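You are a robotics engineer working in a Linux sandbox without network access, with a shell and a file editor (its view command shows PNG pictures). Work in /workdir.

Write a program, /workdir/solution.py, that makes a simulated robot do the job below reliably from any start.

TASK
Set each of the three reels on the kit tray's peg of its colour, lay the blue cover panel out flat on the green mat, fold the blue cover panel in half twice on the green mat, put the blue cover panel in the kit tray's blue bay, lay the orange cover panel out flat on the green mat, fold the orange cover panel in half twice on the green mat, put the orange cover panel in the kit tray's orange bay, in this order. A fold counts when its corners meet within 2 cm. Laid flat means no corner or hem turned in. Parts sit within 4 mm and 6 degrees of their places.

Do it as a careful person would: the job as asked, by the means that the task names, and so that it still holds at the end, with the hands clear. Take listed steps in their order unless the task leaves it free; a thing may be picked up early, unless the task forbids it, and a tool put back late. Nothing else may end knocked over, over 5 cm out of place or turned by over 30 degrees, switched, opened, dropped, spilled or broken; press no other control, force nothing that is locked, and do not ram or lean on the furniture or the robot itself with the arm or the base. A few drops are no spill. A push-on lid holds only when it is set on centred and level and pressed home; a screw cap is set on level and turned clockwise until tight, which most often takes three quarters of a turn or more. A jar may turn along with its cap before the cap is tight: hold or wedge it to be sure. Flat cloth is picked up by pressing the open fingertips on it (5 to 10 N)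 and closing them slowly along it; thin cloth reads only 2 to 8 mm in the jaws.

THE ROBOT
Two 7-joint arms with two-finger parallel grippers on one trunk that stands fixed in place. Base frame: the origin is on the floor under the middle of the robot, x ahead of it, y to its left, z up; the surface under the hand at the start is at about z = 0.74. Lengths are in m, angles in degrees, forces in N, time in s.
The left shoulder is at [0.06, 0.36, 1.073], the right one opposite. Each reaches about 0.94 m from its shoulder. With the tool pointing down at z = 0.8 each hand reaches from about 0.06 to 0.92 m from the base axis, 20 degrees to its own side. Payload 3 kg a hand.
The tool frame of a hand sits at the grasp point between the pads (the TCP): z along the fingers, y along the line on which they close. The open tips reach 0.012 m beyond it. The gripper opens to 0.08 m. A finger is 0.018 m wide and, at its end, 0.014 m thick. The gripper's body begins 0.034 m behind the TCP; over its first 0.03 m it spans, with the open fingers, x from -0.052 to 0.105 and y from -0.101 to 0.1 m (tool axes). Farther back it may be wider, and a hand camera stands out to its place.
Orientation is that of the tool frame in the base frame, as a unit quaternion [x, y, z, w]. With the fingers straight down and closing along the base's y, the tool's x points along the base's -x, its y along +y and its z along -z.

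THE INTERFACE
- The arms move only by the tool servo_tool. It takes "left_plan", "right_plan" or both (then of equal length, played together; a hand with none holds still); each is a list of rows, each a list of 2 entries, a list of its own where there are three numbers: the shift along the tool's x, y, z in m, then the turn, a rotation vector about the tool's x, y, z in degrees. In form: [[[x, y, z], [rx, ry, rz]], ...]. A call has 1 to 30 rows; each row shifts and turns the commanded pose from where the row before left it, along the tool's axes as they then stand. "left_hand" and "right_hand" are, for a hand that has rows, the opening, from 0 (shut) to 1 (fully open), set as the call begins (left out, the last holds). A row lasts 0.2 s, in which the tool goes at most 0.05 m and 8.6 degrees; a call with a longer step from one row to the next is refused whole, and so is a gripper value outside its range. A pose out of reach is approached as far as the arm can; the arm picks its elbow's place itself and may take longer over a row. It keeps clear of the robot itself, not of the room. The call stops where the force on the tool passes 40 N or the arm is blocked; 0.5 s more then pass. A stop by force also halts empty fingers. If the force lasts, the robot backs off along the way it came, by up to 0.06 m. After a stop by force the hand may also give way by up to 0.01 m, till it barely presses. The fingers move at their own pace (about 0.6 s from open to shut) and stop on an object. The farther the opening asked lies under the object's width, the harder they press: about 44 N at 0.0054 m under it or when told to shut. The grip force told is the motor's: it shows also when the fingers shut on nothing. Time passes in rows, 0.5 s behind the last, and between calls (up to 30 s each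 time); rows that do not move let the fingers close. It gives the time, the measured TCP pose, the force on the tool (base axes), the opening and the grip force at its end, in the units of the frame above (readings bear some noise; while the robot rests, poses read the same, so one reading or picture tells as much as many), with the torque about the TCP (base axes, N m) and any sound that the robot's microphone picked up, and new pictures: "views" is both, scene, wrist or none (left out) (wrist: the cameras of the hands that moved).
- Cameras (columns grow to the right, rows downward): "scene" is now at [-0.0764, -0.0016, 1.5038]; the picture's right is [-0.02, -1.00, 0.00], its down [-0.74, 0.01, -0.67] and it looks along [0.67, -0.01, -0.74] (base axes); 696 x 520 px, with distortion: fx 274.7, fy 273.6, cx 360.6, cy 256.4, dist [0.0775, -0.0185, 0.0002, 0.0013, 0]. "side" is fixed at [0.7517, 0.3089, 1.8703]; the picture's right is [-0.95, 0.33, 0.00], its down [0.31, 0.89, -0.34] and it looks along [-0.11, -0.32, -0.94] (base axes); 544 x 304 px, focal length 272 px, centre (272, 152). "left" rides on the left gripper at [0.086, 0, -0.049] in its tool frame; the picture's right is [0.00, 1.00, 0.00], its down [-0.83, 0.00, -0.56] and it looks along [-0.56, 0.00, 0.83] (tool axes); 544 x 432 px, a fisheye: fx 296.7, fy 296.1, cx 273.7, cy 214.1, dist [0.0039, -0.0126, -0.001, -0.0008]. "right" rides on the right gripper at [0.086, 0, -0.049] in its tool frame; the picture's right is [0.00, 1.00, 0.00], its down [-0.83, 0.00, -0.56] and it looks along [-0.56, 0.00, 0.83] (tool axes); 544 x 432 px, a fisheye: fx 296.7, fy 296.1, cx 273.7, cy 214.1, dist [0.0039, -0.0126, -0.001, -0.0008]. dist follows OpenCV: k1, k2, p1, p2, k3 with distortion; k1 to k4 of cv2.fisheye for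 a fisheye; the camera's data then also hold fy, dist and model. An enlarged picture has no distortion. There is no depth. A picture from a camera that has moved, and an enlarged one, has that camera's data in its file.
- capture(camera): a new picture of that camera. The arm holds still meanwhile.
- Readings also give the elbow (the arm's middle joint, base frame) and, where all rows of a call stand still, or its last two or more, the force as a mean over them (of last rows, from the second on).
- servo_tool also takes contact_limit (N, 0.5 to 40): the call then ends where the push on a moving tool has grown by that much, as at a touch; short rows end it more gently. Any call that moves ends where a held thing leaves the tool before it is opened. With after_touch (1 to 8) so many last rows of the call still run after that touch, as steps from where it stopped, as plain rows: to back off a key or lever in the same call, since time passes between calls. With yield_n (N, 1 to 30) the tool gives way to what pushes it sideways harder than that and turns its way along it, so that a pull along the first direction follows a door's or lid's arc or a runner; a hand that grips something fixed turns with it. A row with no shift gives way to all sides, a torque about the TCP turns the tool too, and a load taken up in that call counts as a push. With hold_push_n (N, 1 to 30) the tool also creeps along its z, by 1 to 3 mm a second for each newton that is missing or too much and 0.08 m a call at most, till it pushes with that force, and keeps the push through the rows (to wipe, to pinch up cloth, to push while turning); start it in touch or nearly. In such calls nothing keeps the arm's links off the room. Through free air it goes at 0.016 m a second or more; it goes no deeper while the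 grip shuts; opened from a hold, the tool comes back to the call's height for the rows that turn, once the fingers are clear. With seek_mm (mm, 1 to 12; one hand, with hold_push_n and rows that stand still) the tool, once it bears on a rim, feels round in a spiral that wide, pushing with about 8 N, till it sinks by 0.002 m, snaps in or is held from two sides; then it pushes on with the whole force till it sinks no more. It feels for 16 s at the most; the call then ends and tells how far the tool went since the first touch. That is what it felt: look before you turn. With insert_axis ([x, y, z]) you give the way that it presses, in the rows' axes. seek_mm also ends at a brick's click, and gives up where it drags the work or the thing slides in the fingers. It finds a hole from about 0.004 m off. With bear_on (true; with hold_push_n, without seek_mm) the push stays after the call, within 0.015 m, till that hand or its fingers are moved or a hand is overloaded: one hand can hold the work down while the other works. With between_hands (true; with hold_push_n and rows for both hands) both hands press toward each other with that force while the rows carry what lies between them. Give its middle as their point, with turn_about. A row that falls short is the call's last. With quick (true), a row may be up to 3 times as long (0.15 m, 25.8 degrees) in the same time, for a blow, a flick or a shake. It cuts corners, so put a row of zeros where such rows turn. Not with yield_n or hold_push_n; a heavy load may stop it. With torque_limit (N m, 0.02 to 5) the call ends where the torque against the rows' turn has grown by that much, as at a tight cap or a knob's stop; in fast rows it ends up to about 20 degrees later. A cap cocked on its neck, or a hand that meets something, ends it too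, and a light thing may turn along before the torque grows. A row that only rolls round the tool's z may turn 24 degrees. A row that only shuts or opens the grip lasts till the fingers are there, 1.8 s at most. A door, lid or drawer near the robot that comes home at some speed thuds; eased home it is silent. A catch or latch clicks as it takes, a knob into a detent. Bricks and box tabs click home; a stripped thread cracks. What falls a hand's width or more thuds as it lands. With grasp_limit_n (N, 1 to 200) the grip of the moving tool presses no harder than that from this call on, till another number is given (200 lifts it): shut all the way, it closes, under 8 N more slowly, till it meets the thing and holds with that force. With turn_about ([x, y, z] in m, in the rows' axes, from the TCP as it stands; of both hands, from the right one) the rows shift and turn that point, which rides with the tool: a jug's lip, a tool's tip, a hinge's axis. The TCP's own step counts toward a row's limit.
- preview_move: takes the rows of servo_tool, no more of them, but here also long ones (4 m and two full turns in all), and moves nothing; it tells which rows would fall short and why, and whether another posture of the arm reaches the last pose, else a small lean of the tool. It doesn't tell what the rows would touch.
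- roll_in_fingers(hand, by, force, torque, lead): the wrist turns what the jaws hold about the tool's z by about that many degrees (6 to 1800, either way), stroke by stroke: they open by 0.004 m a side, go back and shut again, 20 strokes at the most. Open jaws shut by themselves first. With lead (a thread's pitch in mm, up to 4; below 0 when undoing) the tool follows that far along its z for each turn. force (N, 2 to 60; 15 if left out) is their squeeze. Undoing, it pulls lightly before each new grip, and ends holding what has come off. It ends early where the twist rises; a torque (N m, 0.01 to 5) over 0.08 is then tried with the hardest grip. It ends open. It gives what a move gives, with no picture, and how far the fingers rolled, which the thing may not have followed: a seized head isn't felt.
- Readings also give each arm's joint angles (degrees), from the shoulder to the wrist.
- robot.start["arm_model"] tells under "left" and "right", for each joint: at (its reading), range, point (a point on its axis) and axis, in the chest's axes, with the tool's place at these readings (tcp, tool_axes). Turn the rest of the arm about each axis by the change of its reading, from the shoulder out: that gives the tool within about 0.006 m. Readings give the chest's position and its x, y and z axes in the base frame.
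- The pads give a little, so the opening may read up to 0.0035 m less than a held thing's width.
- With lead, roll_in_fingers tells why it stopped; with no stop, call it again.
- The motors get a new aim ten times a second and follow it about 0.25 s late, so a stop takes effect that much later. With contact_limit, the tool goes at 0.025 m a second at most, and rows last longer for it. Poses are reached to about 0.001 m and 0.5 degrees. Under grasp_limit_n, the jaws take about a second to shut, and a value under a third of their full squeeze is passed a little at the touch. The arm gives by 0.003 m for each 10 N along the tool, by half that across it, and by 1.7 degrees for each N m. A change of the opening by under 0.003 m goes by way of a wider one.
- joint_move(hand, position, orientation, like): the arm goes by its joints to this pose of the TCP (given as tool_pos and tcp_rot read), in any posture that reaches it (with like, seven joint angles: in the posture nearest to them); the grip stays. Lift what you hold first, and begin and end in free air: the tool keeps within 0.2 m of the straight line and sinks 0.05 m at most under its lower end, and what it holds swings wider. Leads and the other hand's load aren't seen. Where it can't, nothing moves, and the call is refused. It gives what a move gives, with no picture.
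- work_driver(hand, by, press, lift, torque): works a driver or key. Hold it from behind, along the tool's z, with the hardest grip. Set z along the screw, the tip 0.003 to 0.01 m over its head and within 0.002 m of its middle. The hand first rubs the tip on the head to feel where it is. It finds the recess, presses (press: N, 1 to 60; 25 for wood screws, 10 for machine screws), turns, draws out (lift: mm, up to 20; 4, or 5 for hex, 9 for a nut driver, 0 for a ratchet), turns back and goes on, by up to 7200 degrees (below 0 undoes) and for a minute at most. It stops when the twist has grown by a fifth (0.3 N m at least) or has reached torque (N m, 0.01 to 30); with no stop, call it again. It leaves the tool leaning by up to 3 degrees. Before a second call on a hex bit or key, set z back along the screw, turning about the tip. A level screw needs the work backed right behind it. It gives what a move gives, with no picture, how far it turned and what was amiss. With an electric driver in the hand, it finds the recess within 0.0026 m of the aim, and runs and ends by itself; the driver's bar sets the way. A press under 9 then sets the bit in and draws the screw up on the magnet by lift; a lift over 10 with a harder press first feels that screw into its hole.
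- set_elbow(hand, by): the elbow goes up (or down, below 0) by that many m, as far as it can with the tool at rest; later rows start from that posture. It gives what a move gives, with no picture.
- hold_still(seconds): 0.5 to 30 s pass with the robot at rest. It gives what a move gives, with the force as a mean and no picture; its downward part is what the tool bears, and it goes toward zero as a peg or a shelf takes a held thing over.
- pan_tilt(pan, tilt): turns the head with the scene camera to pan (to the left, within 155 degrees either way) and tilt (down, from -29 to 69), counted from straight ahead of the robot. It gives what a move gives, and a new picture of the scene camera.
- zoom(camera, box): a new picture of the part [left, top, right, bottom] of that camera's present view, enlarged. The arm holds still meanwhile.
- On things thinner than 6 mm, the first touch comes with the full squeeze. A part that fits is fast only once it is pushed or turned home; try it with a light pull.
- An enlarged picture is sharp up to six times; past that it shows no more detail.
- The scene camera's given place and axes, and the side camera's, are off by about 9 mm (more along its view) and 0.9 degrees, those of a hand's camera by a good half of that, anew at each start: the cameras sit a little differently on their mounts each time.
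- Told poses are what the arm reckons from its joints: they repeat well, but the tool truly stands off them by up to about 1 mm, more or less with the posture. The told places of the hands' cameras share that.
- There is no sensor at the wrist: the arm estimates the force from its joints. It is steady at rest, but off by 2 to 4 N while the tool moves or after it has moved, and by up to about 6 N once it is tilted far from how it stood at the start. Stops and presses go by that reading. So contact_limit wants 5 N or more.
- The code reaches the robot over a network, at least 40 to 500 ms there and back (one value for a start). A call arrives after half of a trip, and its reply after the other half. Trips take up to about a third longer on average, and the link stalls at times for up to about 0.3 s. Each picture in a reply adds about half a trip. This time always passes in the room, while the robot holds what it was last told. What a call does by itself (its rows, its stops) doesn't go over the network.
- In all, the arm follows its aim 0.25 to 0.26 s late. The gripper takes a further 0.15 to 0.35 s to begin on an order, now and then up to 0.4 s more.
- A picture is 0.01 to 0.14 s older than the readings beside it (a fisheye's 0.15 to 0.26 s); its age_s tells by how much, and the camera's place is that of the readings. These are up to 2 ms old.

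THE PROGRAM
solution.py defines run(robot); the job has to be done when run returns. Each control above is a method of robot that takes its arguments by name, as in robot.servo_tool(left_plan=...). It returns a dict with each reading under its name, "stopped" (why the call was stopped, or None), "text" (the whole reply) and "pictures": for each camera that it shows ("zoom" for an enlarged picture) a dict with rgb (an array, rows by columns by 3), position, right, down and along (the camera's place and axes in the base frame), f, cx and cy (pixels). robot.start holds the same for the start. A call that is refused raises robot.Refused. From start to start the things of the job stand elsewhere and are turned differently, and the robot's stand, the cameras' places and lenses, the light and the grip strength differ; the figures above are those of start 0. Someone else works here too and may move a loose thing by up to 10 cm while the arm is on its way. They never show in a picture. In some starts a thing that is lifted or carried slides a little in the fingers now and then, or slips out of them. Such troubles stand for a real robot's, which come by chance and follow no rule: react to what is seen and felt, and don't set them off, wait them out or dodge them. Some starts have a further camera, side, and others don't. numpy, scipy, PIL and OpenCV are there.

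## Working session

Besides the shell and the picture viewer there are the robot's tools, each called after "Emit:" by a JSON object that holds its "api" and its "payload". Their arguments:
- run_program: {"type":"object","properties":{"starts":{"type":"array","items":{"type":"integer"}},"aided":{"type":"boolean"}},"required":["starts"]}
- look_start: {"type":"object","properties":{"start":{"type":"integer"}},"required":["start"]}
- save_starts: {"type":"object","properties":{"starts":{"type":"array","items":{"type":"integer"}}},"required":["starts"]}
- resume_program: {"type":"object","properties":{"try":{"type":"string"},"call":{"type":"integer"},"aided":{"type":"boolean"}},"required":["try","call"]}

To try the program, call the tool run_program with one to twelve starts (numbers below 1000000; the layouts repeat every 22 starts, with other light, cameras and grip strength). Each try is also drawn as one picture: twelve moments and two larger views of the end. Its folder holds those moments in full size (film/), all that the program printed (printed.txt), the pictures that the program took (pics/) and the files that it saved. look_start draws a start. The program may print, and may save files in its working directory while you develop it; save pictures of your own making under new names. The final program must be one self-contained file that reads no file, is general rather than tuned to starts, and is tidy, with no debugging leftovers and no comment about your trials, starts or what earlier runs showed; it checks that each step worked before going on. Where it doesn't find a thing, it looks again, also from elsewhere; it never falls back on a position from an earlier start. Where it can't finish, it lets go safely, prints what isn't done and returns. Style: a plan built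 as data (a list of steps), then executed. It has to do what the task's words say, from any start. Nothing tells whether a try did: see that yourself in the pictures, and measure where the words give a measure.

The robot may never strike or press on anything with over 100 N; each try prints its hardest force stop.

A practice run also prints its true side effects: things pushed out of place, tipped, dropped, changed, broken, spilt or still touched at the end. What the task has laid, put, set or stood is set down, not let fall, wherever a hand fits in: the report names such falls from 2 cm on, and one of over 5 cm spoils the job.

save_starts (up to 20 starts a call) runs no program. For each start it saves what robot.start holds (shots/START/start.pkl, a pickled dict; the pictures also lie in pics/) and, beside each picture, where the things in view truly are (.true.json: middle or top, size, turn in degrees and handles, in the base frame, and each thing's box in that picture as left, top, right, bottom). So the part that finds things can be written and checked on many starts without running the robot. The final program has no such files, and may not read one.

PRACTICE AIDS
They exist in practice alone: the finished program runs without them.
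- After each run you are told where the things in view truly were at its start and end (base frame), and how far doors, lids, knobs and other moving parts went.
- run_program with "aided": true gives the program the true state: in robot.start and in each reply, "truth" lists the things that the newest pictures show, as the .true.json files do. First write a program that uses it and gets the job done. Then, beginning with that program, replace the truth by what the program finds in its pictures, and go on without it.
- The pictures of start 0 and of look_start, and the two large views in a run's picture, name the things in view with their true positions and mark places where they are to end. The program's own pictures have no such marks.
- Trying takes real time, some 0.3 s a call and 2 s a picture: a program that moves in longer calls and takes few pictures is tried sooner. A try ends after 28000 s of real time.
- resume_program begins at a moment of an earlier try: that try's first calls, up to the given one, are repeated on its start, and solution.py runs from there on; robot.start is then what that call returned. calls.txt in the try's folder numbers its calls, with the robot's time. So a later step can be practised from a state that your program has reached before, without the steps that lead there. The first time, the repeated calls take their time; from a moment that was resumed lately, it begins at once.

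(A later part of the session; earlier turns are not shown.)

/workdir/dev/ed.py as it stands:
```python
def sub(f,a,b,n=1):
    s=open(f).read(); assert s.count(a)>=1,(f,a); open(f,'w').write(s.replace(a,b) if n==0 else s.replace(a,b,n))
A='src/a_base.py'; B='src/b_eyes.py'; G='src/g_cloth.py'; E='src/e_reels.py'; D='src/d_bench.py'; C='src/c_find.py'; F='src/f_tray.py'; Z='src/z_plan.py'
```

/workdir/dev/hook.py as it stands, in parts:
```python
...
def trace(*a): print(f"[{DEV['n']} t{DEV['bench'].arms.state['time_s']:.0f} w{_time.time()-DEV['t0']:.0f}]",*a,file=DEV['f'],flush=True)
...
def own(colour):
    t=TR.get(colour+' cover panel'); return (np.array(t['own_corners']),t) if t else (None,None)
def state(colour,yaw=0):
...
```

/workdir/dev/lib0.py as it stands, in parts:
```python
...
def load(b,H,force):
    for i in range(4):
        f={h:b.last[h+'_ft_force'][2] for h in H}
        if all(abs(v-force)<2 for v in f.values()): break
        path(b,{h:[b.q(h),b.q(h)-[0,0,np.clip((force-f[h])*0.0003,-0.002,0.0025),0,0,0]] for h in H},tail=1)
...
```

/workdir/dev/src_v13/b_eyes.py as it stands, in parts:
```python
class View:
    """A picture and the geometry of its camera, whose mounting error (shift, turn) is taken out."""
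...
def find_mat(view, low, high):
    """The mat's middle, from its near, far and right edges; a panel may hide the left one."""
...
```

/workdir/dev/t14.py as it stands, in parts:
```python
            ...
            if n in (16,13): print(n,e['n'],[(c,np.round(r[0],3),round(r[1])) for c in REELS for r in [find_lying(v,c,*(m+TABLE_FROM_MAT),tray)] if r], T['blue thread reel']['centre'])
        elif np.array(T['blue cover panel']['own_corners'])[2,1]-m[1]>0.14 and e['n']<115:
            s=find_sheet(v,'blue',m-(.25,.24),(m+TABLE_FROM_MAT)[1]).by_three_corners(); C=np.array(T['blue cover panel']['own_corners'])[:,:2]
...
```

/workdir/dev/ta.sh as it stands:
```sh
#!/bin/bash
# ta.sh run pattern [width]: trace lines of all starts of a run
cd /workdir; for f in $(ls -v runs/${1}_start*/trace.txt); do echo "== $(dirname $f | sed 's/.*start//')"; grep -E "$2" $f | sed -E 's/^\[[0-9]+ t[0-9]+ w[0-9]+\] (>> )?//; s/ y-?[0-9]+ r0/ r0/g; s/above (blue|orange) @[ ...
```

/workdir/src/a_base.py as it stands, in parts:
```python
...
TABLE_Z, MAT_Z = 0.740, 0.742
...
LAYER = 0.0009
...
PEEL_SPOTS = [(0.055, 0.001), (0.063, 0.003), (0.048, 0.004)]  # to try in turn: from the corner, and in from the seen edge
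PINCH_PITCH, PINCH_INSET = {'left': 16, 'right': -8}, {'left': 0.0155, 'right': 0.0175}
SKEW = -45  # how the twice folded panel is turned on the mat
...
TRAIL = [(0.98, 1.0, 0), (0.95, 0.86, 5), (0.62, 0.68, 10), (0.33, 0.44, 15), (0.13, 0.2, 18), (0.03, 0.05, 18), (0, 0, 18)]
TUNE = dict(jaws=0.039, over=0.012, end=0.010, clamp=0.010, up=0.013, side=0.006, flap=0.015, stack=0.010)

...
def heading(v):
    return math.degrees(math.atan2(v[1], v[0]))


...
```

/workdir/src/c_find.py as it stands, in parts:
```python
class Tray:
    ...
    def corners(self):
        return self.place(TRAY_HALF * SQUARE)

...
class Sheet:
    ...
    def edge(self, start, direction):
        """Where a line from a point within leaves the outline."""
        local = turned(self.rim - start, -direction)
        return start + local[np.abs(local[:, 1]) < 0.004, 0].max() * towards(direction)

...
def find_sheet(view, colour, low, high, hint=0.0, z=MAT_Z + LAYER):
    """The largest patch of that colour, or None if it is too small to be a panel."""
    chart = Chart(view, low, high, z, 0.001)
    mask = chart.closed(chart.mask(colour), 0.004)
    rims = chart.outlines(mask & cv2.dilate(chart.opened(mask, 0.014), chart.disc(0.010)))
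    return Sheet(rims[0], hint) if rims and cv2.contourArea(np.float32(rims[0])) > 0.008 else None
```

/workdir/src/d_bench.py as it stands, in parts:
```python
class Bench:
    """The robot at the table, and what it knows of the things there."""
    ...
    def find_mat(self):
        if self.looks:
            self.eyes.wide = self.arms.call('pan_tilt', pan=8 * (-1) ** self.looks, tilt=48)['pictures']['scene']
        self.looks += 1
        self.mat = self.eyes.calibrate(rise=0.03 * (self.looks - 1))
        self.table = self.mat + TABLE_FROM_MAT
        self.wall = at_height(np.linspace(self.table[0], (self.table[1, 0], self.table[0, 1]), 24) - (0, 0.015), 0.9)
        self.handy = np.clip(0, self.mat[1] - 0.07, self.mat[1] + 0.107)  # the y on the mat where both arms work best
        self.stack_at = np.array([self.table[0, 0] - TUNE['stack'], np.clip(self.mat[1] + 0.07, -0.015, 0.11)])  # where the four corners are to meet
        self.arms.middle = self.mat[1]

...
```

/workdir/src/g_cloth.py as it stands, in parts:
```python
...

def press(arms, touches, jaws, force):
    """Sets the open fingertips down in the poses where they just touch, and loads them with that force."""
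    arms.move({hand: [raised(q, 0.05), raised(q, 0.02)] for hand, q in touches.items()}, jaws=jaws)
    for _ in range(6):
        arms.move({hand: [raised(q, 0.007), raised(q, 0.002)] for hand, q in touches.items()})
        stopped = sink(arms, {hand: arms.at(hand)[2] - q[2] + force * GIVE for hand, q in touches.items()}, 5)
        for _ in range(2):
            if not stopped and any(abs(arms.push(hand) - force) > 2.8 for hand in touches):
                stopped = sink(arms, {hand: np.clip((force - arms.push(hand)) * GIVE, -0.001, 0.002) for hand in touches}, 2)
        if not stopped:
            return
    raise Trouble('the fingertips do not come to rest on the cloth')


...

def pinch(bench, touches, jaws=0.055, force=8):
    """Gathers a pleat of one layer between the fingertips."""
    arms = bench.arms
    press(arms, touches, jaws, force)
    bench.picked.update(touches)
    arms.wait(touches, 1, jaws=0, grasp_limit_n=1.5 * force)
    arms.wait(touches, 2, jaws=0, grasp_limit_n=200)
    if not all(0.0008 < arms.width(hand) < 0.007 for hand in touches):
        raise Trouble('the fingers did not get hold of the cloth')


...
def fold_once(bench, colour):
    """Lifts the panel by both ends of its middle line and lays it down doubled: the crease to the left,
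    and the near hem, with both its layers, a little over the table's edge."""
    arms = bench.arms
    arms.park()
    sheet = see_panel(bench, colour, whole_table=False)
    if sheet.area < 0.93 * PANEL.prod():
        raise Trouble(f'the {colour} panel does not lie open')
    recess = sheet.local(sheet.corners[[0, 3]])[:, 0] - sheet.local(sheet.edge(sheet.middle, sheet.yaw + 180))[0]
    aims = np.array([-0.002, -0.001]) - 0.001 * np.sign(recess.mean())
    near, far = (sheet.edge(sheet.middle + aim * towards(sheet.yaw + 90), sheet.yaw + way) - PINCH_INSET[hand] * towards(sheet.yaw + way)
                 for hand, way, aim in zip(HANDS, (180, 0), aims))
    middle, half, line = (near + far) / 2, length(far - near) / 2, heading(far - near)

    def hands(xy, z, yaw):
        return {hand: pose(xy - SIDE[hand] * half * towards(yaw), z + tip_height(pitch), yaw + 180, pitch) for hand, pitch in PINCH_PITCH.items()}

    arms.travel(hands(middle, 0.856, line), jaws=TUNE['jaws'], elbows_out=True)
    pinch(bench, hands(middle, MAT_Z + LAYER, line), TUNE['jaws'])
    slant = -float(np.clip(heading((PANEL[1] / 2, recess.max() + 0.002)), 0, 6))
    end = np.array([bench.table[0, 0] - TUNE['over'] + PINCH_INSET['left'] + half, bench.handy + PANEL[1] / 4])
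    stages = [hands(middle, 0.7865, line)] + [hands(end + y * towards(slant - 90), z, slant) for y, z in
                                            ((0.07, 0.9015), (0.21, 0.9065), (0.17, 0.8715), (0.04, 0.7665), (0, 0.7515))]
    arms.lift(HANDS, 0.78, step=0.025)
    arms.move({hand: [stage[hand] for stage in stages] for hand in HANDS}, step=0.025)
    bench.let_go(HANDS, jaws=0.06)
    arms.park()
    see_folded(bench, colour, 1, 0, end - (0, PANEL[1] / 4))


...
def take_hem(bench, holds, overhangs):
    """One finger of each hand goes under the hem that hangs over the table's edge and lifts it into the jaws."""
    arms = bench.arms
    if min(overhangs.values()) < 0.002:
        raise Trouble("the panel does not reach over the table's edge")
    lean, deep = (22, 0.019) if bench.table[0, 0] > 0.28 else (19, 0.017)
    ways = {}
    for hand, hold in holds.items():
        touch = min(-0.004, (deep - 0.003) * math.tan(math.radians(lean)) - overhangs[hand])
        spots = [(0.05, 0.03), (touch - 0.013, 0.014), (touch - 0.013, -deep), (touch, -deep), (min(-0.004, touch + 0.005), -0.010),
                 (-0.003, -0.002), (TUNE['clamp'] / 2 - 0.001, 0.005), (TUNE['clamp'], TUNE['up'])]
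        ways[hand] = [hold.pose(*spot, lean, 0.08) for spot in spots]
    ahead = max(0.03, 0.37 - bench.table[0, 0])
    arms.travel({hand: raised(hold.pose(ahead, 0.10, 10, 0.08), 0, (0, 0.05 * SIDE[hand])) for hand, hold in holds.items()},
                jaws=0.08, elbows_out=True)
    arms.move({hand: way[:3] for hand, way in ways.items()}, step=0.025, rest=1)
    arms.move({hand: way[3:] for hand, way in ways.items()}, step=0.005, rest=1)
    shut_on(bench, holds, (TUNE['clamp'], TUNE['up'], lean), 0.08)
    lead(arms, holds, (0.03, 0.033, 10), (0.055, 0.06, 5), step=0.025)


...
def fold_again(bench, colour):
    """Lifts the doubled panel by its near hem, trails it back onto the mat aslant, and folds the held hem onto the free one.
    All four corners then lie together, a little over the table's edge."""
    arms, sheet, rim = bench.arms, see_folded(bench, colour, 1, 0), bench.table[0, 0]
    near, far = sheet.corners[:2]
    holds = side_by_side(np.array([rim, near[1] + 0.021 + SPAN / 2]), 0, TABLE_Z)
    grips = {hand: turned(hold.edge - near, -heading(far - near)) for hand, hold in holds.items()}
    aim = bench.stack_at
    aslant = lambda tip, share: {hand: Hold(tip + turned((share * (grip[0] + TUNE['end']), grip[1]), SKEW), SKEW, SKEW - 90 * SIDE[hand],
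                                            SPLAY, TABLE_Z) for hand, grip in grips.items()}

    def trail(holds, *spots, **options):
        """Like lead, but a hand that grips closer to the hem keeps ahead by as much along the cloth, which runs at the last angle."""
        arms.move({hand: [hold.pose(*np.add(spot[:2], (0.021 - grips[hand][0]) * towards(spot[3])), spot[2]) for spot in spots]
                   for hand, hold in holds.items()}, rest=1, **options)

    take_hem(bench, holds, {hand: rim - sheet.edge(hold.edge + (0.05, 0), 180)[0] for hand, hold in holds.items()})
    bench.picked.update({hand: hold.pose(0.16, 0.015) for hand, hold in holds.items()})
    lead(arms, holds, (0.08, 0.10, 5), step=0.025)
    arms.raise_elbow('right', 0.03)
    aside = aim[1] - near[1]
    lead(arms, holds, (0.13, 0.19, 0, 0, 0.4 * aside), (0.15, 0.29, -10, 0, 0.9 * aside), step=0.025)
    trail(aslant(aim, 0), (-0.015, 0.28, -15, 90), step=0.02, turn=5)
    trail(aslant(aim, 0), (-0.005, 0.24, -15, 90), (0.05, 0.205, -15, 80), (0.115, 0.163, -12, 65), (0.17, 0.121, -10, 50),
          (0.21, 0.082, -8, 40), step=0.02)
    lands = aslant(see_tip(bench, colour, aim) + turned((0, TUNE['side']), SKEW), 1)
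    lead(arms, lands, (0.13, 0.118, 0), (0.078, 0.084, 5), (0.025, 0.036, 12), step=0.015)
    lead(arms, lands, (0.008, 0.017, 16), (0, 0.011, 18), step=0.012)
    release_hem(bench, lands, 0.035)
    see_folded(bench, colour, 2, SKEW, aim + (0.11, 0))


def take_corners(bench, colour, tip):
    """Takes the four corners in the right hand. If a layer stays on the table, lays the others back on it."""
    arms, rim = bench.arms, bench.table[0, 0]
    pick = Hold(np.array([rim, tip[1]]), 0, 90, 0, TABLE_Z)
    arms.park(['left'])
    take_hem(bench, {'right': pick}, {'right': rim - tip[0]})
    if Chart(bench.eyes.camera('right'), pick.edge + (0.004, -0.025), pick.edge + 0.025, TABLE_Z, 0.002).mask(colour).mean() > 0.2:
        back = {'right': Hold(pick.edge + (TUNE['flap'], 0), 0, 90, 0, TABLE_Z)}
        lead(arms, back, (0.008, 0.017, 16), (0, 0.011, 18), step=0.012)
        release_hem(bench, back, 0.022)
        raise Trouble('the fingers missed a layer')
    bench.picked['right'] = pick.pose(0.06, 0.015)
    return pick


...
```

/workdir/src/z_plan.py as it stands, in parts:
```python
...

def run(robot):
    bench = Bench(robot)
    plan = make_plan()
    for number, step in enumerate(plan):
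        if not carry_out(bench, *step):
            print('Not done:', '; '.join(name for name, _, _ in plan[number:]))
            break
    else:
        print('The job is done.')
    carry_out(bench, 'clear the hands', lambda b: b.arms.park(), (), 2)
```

```bash
cd /workdir; dev/ta.sh 086 'peel|lift_corner [01]|see (blue|orange)|press .*w4[3-4]' 150 | awk '/^==/{n=0;print;next} /^see/{s=$0; sub(/size.*diag/,"",s); if(a){print s;a=0}; next} /^press/{if(s!=t)print s; t=s; printf "%s ", substr($0,1,32); next} /^lift_corner [01]/{a=1;next} {print substr($0,1,30)}' | cut -c1-130; echo; awk '/fold the blue panel in half again/{p=1} p' runs/086_start2/trace.txt | grep -v ' jm r' | sed -E 's/^\[([0-9]+) t[0-9]+ w[0-9]+\]/\1/' | cut -c1-150 | head -60
```

```text
== 2
== 4
see orange @308,368 yaw -11.4  433,445 | F open 1.0 418,169,-2 475,506,-2 198,560,-1 142,225,-2 top0
press l:200,236,11 r0.64 F5 w44. peel l:201,240,16 r0.64 F0 w1.
see orange @254,309 yaw -10.4  424,445 | F open 1.0 366,112,-2 412,451,-2 134,496,-1 92,159,10 top10
== 6
see blue @-58,401 yaw -0.2  436,397 | F open 1.0 -200,568,-2 -192,227,-3 90,226,-2 81,567,-1 top0
see blue @-58,401 yaw -0.2  436,397 | F open 1.0 -200,568,-2 -192,227,-3 90,226,-2 81,567,-1 top0
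press r:31,245,11 r0.70 F4 w43.8 peel TROUBLE the fingers did n
see blue @-58,401 yaw -0.4  435,396 | F open 1.0 -200,568,-2 -191,227,-3 89,226,-2 82,567,-1 top1
press r:22,247,12 r0.70 F4 w44.1 peel TROUBLE the fingers did n
see blue @-57,401 yaw -0.2  435,396 | F open 1.0 -200,568,-2 -191,227,-3 89,226,-2 82,567,-1 top2
press r:36,249,12 r0.71 F5 w43.9 peel TROUBLE the fingers did n
see blue @-57,401 yaw 0.0  434,395 | F open 1.0 -200,568,-2 -190,227,-3 89,228,-2 82,567,-1 top2
press r:30,249,11 r0.71 F3 w43.9 peel TROUBLE the fingers did n
see blue @-57,401 yaw -0.2  434,395 | F open 1.0 -200,568,-2 -190,227,-3 89,227,-2 82,567,-1 top2
press r:22,251,12 r0.70 F6 w44.1 peel TROUBLE the fingers did n
== 9
see orange @305,369 yaw -12.5  433,444 | F open 1.0 408,169,-2 475,504,-2 200,564,-1 136,230,-2 top2
press l:194,242,11 r0.63 F3 w44. peel l:197,246,16 r0.64 F0 w1.
see orange @255,309 yaw -11.5  417,445 | F open 1.0 360,112,-2 409,450,-2 131,496,-1 91,160,15 top15
== 15
see blue @-57,401 yaw 0.2  436,411 | F open 1.0 -203,569,-2 -191,228,-2 91,230,-2 79,571,-1 top0
see blue @-57,401 yaw 0.2  436,411 | F open 1.0 -203,569,-2 -191,228,-2 91,230,-2 79,571,-1 top0
press l:32,244,11 r0.47 F2 w44.0 peel l:32,248,15 r0.47 F-0 w2.
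see blue @-16,335 yaw -11.3  410,443 | F open 0.97 -144,511,-2 -166,194,0 98,139,6 135,476,-1 top22
== 16
see blue @-57,401 yaw -0.6  436,421 | F open 1.0 -200,570,-2 -193,228,-2 89,226,-2 82,568,-1 top0
see blue @-57,401 yaw -0.6  436,421 | F open 1.0 -200,570,-2 -193,228,-2 89,226,-2 82,568,-1 top0
press l:32,243,11 r0.47 F5 w43.7 peel TROUBLE the fingers did n
see blue @-56,400 yaw -0.4  437,419 | F open 1.0 -200,570,-2 -192,228,-2 89,226,-2 82,568,-1 top1
press l:24,245,11 r0.46 F3 w44.0 peel TROUBLE the fingers did n
press l:39,247,12 r0.48 F2 w44.0 peel TROUBLE the fingers did n
see blue @-56,401 yaw -0.4  436,417 | F open 1.0 -200,570,-2 -192,228,-2 88,227,-2 82,568,-1 top2
press l:32,247,11 r0.47 F5 w43.7 peel TROUBLE the fingers did n
see blue @-56,401 yaw -0.4  436,419 | F open 1.0 -200,570,-2 -192,228,-2 88,227,-2 82,568,-1 top2
press l:24,249,12 r0.46 F5 w43.7 peel TROUBLE the fingers did n
== 18
see orange @283,371 yaw -7.2  433,447 | F open 1.0 407,181,-2 441,521,-2 161,556,-1 128,217,-2 top0
press l:185,233,11 r0.65 F5 w43. peel l:186,236,15 r0.65 F1 w1.
see orange @242,314 yaw -6.2  425,446 | F open 1.0 367,129,-2 388,470,-2 107,494,-1 90,155,9 top10
== 19
see blue @-57,399 yaw 1.0  436,447 | F open 1.0 -203,565,-2 -189,224,-2 93,228,-2 79,569,-1 top0
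see blue @-57,399 yaw 1.0  436,447 | F open 1.0 -203,565,-2 -189,224,-2 93,228,-2 79,569,-1 top0
press l:37,244,12 r0.54 F6 w43.9 peel l:35,248,16 r0.54 F1 w1.7
see blue @-18,324 yaw -6.2  431,446 | F open 1.0 -145,509,-2 -170,169,0 101,139,2 135,477,-1 top14
see orange @282,384 yaw -4.5  432,445 | F open 1.0 416,201,-2 432,543,-2 151,563,-1 135,223,-2 top0
press l:192,242,12 r0.69 F3 w43. peel TROUBLE the fingers did n
see orange @283,385 yaw -4.8  431,444 | F open 1.0 415,201,-2 432,543,-2 151,563,-1 137,224,-2 top2
press l:200,246,12 r0.70 F4 w43. peel TROUBLE the fingers did n
see orange @286,385 yaw -5.1  427,444 | F open 1.0 412,200,-2 433,541,-2 151,564,-1 140,225,0 top11
press l:191,255,12 r0.69 F5 w44. peel l:192,259,15 r0.69 F-0 w1
see orange @244,326 yaw -2.0  418,446 | F open 1.0 382,149,-2 374,490,-2 92,492,-1 105,154,16 top16

157 == fold the blue panel in half again True elbow-wall 0.14 elbowz 1.28
159 == have the blue bay within reach True elbow-wall 0.19 elbowz 1.40
168 >> overhangs 8
169 >> left behind 0.67
175 see blue @-89,75 yaw -42.7 size 148,192 area 0.269 diag 219,225 | Q MAX 14 -6,4,1 -1,2,6 2,-7,0 5,2,2 top47
178 above blue @-97,70 yaw -46.8 size 156,180 area 0.251 | Q MAX 14 -7,-2,1 -2,1,6 7,-4,0 2,5,2 top47
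178 >> fold2 M14 -9,9,1 -4,11,6 4,7,0 -0,16,2 top47 o0.26 seen -9,8 -47 156,180
187 >> overhangs 10
188 >> left behind 0.00
190 elbow right 0.20 [0.1881, -0.2179, 1.3382]
196 == put the blue panel in its bay True elbow-wall 0.18 elbowz 1.18
199 above blue @138,-453 yaw 177.9 size 330,172 area 0.412 | H near -6,4 far -6,29 ang -174.1 top82
199 >> stowed -63,-73,16 -56,-73,14 176,49,42 157,72,32 top82 o0.33 seen 73,52 20 330,172 0.41
199 == see the blue panel lie folded in its bay False elbow-wall 0.18 elbowz 1.31
201 stroke 0,204 turn -139 lag 0
214 tray 169,-381 314 goal 120,-390 -71
214 stroke -116,-115 turn -43 lag 18
225 tray 155,-410 -82 goal 170,-380 -71
225 == make room for the orange panel True elbow-wall 0.18 elbowz 1.17
226 see orange @292,310 yaw -6.2 size 297,346 area 0.990 diag 431,445 | F open 1.0 419,124,-2 445,465,-2 164,493,-1 139,154,0 top2
228 jm l [-58, 36, 57, 124, -45, 44, 22] [0.2351, 0.514, 1.3019] err 0,0,0
231 press l:171,313,11 y-6 r0.55 F5 w80.0 j6 [36]
232 slid l:-139,298,11 y-0 r0.24 F7 w80.0
234 jm l [-29, -12, -2, 121, -1, 72, -75] [0.0703, 0.3689, 1.399] err -0,0,0
234 slide True to -20,310 6
235 see orange @-18,308 yaw 0.6 size 300,347 area 0.930 diag 433,398 | F open 1.0 129,138,0 118,478,-2 -164,477,-1 -153,136,0 top2
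240 press r:-17,167,13 y91 r0.69 F4 w80.0 j6 [39]
241 slid r:-13,-143,13 y90 r0.46 F7 w80.0
243 slide True to -12,-6 -1
244 see orange @-16,-0 yaw 1.4 size 297,349 area 1.003 diag 435,448 | F open 1.0 134,-168,0 117,173,0 -164,167,1 -148,-173,0 top2
245 see orange @-16,-1 yaw 1.3 size 297,350 area 1.002 diag 436,448 | F open 1.0 134,-168,0 117,173,0 -164,167,1 -148,-173,0 top2
245 == lay the orange panel out flat on the mat True elbow-wall 0.19 elbowz 1.21
246 see orange @-16,-1 yaw 1.3 size 297,350 area 1.002 diag 436,448 | F open 1.0 134,-168,0 117,173,0 -164,167,1 -148,-173,0 top2
249 jm l [-45, 56, 93, 157, -90, 67, -63] [0.302, 0.4871, 1.252] err 0,-0,-0
254 STOP sink row 2 (left hand): the force on the tool passed its limit at 40 N (th l:-151,-7,16 y-178 r0.38 F-1 w38.6 r:100,-0,15 y182 r0.64 F2 w38.6
256 STOP sink row 7 (left hand): the force on the tool passed its limit at 40 N (th l:-152,-7,15 y-178 r0.38 F5 w38.6 r:100,-0,15 y181 r0.64 F0 w38.6
259 STOP sink row 4 (left hand): the force on the tool passed its limit at 40 N (th l:-152,-7,16 y-179 r0.38 F1 w38.6 r:99,-0,15 y181 r0.64 F0 w38.6
263 press l:-151,-7,15 y-178 r0.38 F15 w38.6 r:100,-0,14 y181 r0.64 F9 w38.6 j6 [61, 42]
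264 STOP pinch row 1 (left hand): the force on the tool passed its limit at 40 N (th l:-152,-7,15 y-179 r0.38 F-1 w26.9 r:100,-0,15 y181 r0.64 F2 w27.
265 pinch TROUBLE the fingers did not get hold of the cloth l:-152,-7,15 y-179 r0.38 F0 w0.0 r:100,-0,15 y181 r0.64 F2 w0.0
271 jm l [-33, -12, 2, 120, 1, 72, -77] [0.0729, 0.3651, 1.3991] err -0,0,-0
272 see orange @-16,-2 yaw 1.2 size 297,349 area 1.003 diag 436,449 | F open 1.0 134,-168,0 117,173,0 -165,166,1 -148,-173,0 top2
275 jm l [-45, 56, 92, 157, -90, 66, -63] [0.3021, 0.486, 1.252] err 0,0,0
278 press l:-152,-7,15 y-179 r0.38 F8 w39.0 r:100,-1,14 y181 r0.64 F7 w39.0 j6 [62, 42]
279 STOP pinch row 1 (left hand): the force on the tool passed its limit at 40 N (th l:-152,-7,15 y-179 r0.38 F0 w0.0 r:101,-0,15 y181 r0.64 F2 w2.0
280 pinch TROUBLE the fingers did not get hold of the cloth l:-152,-7,15 y-179 r0.38 F1 w0.0 r:101,-0,15 y182 r0.64 F2 w2.0
288 jm l [-31, -12, 0, 121, 0, 72, -76] [0.0702, 0.3671, 1.3989] err 0,-0,-0
289 see orange @-7,-3 yaw 0.9 size 305,340 area 0.950 diag 421,434 | F open 0.98 141,-153,0 128,151,0 -154,165,1 -140,-173,0 top23
292 jm l [-45, 56, 92, 157, -90, 66, -63] [0.3028, 0.4861, 1.252] err 0,-0,0
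297 STOP sink row 4 (left hand): the force on the tool passed its limit at 40 N (th l:-150,-8,16 y-179 r0.38 F0 w39.0 r:111,-3,14 y181 r0.65 F1 w39.0
301 STOP sink row 1 (left hand): the force on the tool passed its limit at 40 N (th l:-151,-8,16 y-179 r0.38 F-0 w39.0 r:111,-3,14 y181 r0.65 F1 w38.6
305 STOP sink row 4 (left hand): the force on the tool passed its limit at 40 N (th l:-151,-8,15 y-179 r0.38 F6 w39.0 r:111,-3,15 y181 r0.65 F2 w38.6
308 STOP sink row 4 (left hand): the force on the tool passed its limit at 40 N (th l:-150,-8,16 y-179 r0.38 F-0 w39.0 r:111,-3,15 y181 r0.65 F2 w38.6
312 STOP sink row 4 (left hand): the force on the tool passed its limit at 40 N (th l:-151,-8,15 y-179 r0.38 F2 w39.0 r:111,-3,14 y181 r0.65 F1 w38.6
314 STOP sink row 7 (left hand): the force on the tool passed its limit at 40 N (th l:-151,-8,16 y-179 r0.38 F1 w39.0 r:111,-3,14 y181 r0.65 F1 w38.6
314 press TROUBLE the fingertips do not come to rest on the cloth l:-151,-8,16 y-179 r0.38 F1 w39.0 r:111,-3,14 y181 r0.65 F1 w38.6
314 pinch TROUBLE the fingertips do not come to rest on the cloth l:-151,-8,16 y-179 r0.38 F1 w39.0 r:111,-3,14 y181 r0.65 F1 w38.6
320 jm l [-31, -12, 0, 121, 0, 72, -76] [0.0699, 0.3668, 1.399] err -0,-0,-1
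321 see orange @-7,-3 yaw 0.9 size 306,340 area 0.950 diag 421,434 | F open 0.98 141,-153,0 128,151,0 -154,165,1 -140,-173,0 top23
324 jm l [-45, 56, 92, 157, -90, 66, -63] [0.3017, 0.4861, 1.2529] err -0,1,-0
```

```bash
cd /workdir; cat > /tmp/e.py <<'E'
exec(open('dev/ed.py').read())
sub(G,"aims = np.array([-0.002, -0.001]) - 0.001 * np.sign(recess.mean())","aims = np.array([-0.0038, -0.0045]) - 0.0023 * np.sign(recess.mean())")
sub(G,"TUNE['side']","0.003")
sub(G,"(0.021 - grips[hand][0])","(0.018 - grips[hand][0])")
sub(G,"    aim = bench.stack_at\n","    aim, hem = bench.stack_at, np.interp(heading(far - near), (-7, 0), (0.008, 0.015))\n")
sub(G,"grip[0] + TUNE['end']","grip[0] + hem")
sub(D,"TUNE['stack']","0.015")
sub(G,"TUNE['jaws']","PINCH_JAWS",0)
sub(G,"TUNE['over']","0.012")
sub(G,"TUNE['clamp'] / 2 - 0.001, 0.005), (TUNE['clamp'], TUNE['up'])","0.004, 0.005), HEM_CLAMP")
sub(G,"(TUNE['clamp'], TUNE['up'], lean)","(*HEM_CLAMP, lean)")
sub(G,"TUNE['flap']","HEM_GRIP",0)
s=open(A).read(); i=s.index("TUNE = dict"); j=s.index("\n",i)
open(A,'w').write(s[:i]+"HEM_CLAMP = (0.010, 0.013)  # where a hem lifted at the table's edge is shut in: inward and upward from that edge\nHEM_GRIP = 0.015  # how far in from the table's edge the cloth then leaves the jaws"+s[j:])
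sub(A,"PINCH_PITCH, PINCH_INSET = {'left': 16, 'right': -8}, {'left': 0.0155, 'right': 0.0175}","PINCH_JAWS, PINCH_PITCH, PINCH_INSET = 0.039, {'left': 16, 'right': -8}, {'left': 0.0155, 'right': 0.0175}")
sub(G,"def pinch(bench, touches, jaws=0.055, force=8):","def pinch(bench, touches, force=8):")
sub(G,"press(arms, touches, jaws, force)\n    bench.picked","press(arms, touches, PINCH_JAWS, force)\n    bench.picked")
sub(G,"hands(middle, MAT_Z + LAYER, line), PINCH_JAWS)","hands(middle, MAT_Z + LAYER, line))")
E
python3 /tmp/e.py; grep -n TUNE src/*; grep -nE "see blue|press" runs/086_start16/trace.txt | sed -n 1,8p | cut -c1-90
python3 - <<'E'
import cv2,pickle,numpy as np
exec(open('src/a_base.py').read()+open('src/b_eyes.py').read()+open('src/c_find.py').read())
for s in (6,16,15,19):
    L=pickle.load(open(f'runs/086_start{s}/log.pkl','rb'))
    T=open(f'runs/086_start{s}/trace.txt').read().split('\n')
    i=[k for k,l in enumerate(T) if '] peel' in l][0]; n=int(T[i].split()[0][1:]); e=[l for l in L if l['n']<n and l['cam']=='scene'][-1]
    p=dict(e['pic']); p['rgb']=cv2.imread(f"runs/086_start{s}/{e['file']}")[...,::-1].copy(); m=e['mat']
    sh=find_sheet(View(p,e['errors']['scene']),'blue',m-(.25,.24),m+(.51,.58))
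    t=[t for t in e['truth'] if t['name'].startswith('blue cover')][0]
    print(s,e['n'],'true',np.round((np.array(t['own_corners'])[1:3,:2]-m)*1000).tolist(),'seen',np.round((sh.corners[:2]-m)*1000).tolist(),[round((sh.edge(m+(x,.3),-90)-m)[1]*1000) for x in np.arange(-.18,.09,.02)])
    if s==16: open('dev/w2.py','w').write(f'''

def run(robot):
    b=Bench(robot); DEV['more']=False
    b.eyes.calibrate=lambda rise: np.array({m.tolist()}); b.find_mat()
    b.eyes.errors={{k:np.array(v) for k,v in { {k:v.tolist() for k,v in e['errors'].items()} }.items()}}
    experiment(b)
''')
E
grep -n "" runs/086_start16/calls.txt | sed -n 128,140p | cut -c1-80
```

```text
36:[87 t160 w219] press l:195,292,11 y-5 r0.63 F3 w79.9 j6 [30]
41:[92 t168 w240] see blue @-77,371 yaw 1.8 size 293,346 area 0.955 diag 437,403 | F open 
43:[96 t178 w251] press l:-10,484,12 y-88 r0.44 F5 w79.9 j6 [54]
48:[100 t184 w263] see blue @-57,401 yaw -0.6 size 289,347 area 0.962 diag 436,421 | F ope
50:[105 t196 w273] press l:32,243,11 y-1 r0.47 F5 w43.7 j6 [60]
55:[120 t217 w307] see blue @-56,400 yaw -0.4 size 289,346 area 0.958 diag 437,419 | F ope
57:[125 t228 w319] press l:24,245,11 y-0 r0.46 F3 w44.0 j6 [60]
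62:[140 t250 w351] see blue @-56,400 yaw -0.4 size 289,346 area 0.959 diag 437,419 | F ope
6 113 true [[-192.0, 227.0], [90.0, 226.0]] seen [[-195.0, 231.0], [86.0, 230.0]] [231, 232, 232, 230, 228, 226, 224, 224, 224, 226, 228, 229, 230, 230]
16 100 true [[-193.0, 228.0], [89.0, 226.0]] seen [[-195.0, 232.0], [86.0, 229.0]] [231, 232, 232, 230, 228, 226, 224, 224, 224, 226, 227, 229, 229, 229]
15 118 true [[-191.0, 228.0], [91.0, 230.0]] seen [[-193.0, 230.0], [87.0, 231.0]] [230, 231, 231, 230, 227, 225, 224, 224, 225, 226, 228, 230, 231, 231]
19 105 true [[-189.0, 224.0], [93.0, 228.0]] seen [[-190.0, 226.0], [91.0, 231.0]] [226, 227, 228, 227, 225, 223, 222, 221, 222, 224, 226, 228, 229, 229]
128:128 232.4 s servo_tool
129:129 233.8 s servo_tool
130:130 235.4 s servo_tool
131:131 237.1 s servo_tool
132:132 238.9 s servo_tool
133:133 240.1 s servo_tool
134:134 241.8 s servo_tool
135:135 243.0 s servo_tool
136:136 244.4 s servo_tool
137:137 245.8 s servo_tool
138:138 250.0 s joint_move
139:139 250.3 s zoom
140:140 251.0 s zoom
```

```bash
cd /workdir && ls && ls dev src && cat dev/build.sh && cat dev/w2.py && cat dev/v.py && wc -l src/*.py
```

```text
__pycache__
dev
pics
runs
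shots
solution.py
src
start0
dev:
build.sh
cal.pkl
cam.py
crop.py
d1.py
d2.py
data.py
e1.py
e10.py
e11.py
e12.py
e13.py
e14.py
e15.py
e16.py
e2.py
e3.py
e4.py
e5.py
e6.py
e7.py
e8.py
e9.py
ed.py
flat.py
hook.py
ik.py
kin.py
last.sh
lib0.py
lib1.py
m_a.png
m_b.png
mkres.py
mock.py
mode.py
mont.py
num.py
p2.py
p3.py
pv.py
quick.py
rb.sh
res.py
s.png
s1.py
s2.py
s3.py
s4.py
servo.py
sheet.py
sol.py
sol_077.py
src_v1
src_v10
src_v11
src_v12
src_v13
src_v2
src_v3
src_v4
src_v5
src_v6
src_v7
src_v8
src_v9
summ.py
t1.py
t10.py
t11.py
t12.py
t13.py
t14.py
t15.py
t16.py
t17.py
t18.py
t19.py
t2.py
t3.py
t4.py
t9.py
ta.sh
tab.py
tt.sh
v.py
var.py
w1.py
w2.py
x1.py
x2.py
x3.py
x4.py
x5.py
x6.py
x7.py
y1.py
y2.py
y3.py
y4.py
y5.py
y6.py
y7.py
y8.py
y9.py
z1.py
z2.py
z3.py
z4.py

src:
a_base.py
b_eyes.py
c_find.py
d_bench.py
e_reels.py
f_tray.py
g_cloth.py
z_plan.py
#!/bin/bash
# build.sh [extra dev files...]   (none: the final program)
cd /workdir; cat src/[a-z]_*.py "$@" > solution.py; python3 -m py_compile solution.py && python3 -m pyflakes solution.py 2>/dev/null | head; wc -l solution.py


def run(robot):
    b=Bench(robot); DEV['more']=False
    b.eyes.calibrate=lambda rise: np.array([0.4899771108760457, 0.015496643928290697]); b.find_mat()
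    b.eyes.errors={k:np.array(v) for k,v in {'left': [-0.0011253093693192186, -0.002296366980574358, -0.0025915744574178494, 0.006379288179127872, 0.0075103964440334185, 0.007754575447230085], 'right': [0.0008669617956938893, 0.005992317154042341, -3.668500180706362e-05, 0.0025452474798360954, 0.0011621513733881107, -0.0020563555555330104], 'scene': [0.004683644009750019, -0.002670988193030828, 0.006397139278975807, 0.011574245506918442, 0.007909827799376828, 0.007120261169632052]}.items()}
    experiment(b)
ORDER=[]; STEPS=99; MORE=False
VARIANTS=[dict()]
  279 src/a_base.py
  165 src/b_eyes.py
  163 src/c_find.py
   89 src/d_bench.py
  163 src/e_reels.py
  131 src/f_tray.py
  346 src/g_cloth.py
   40 src/z_plan.py
 1376 total
```

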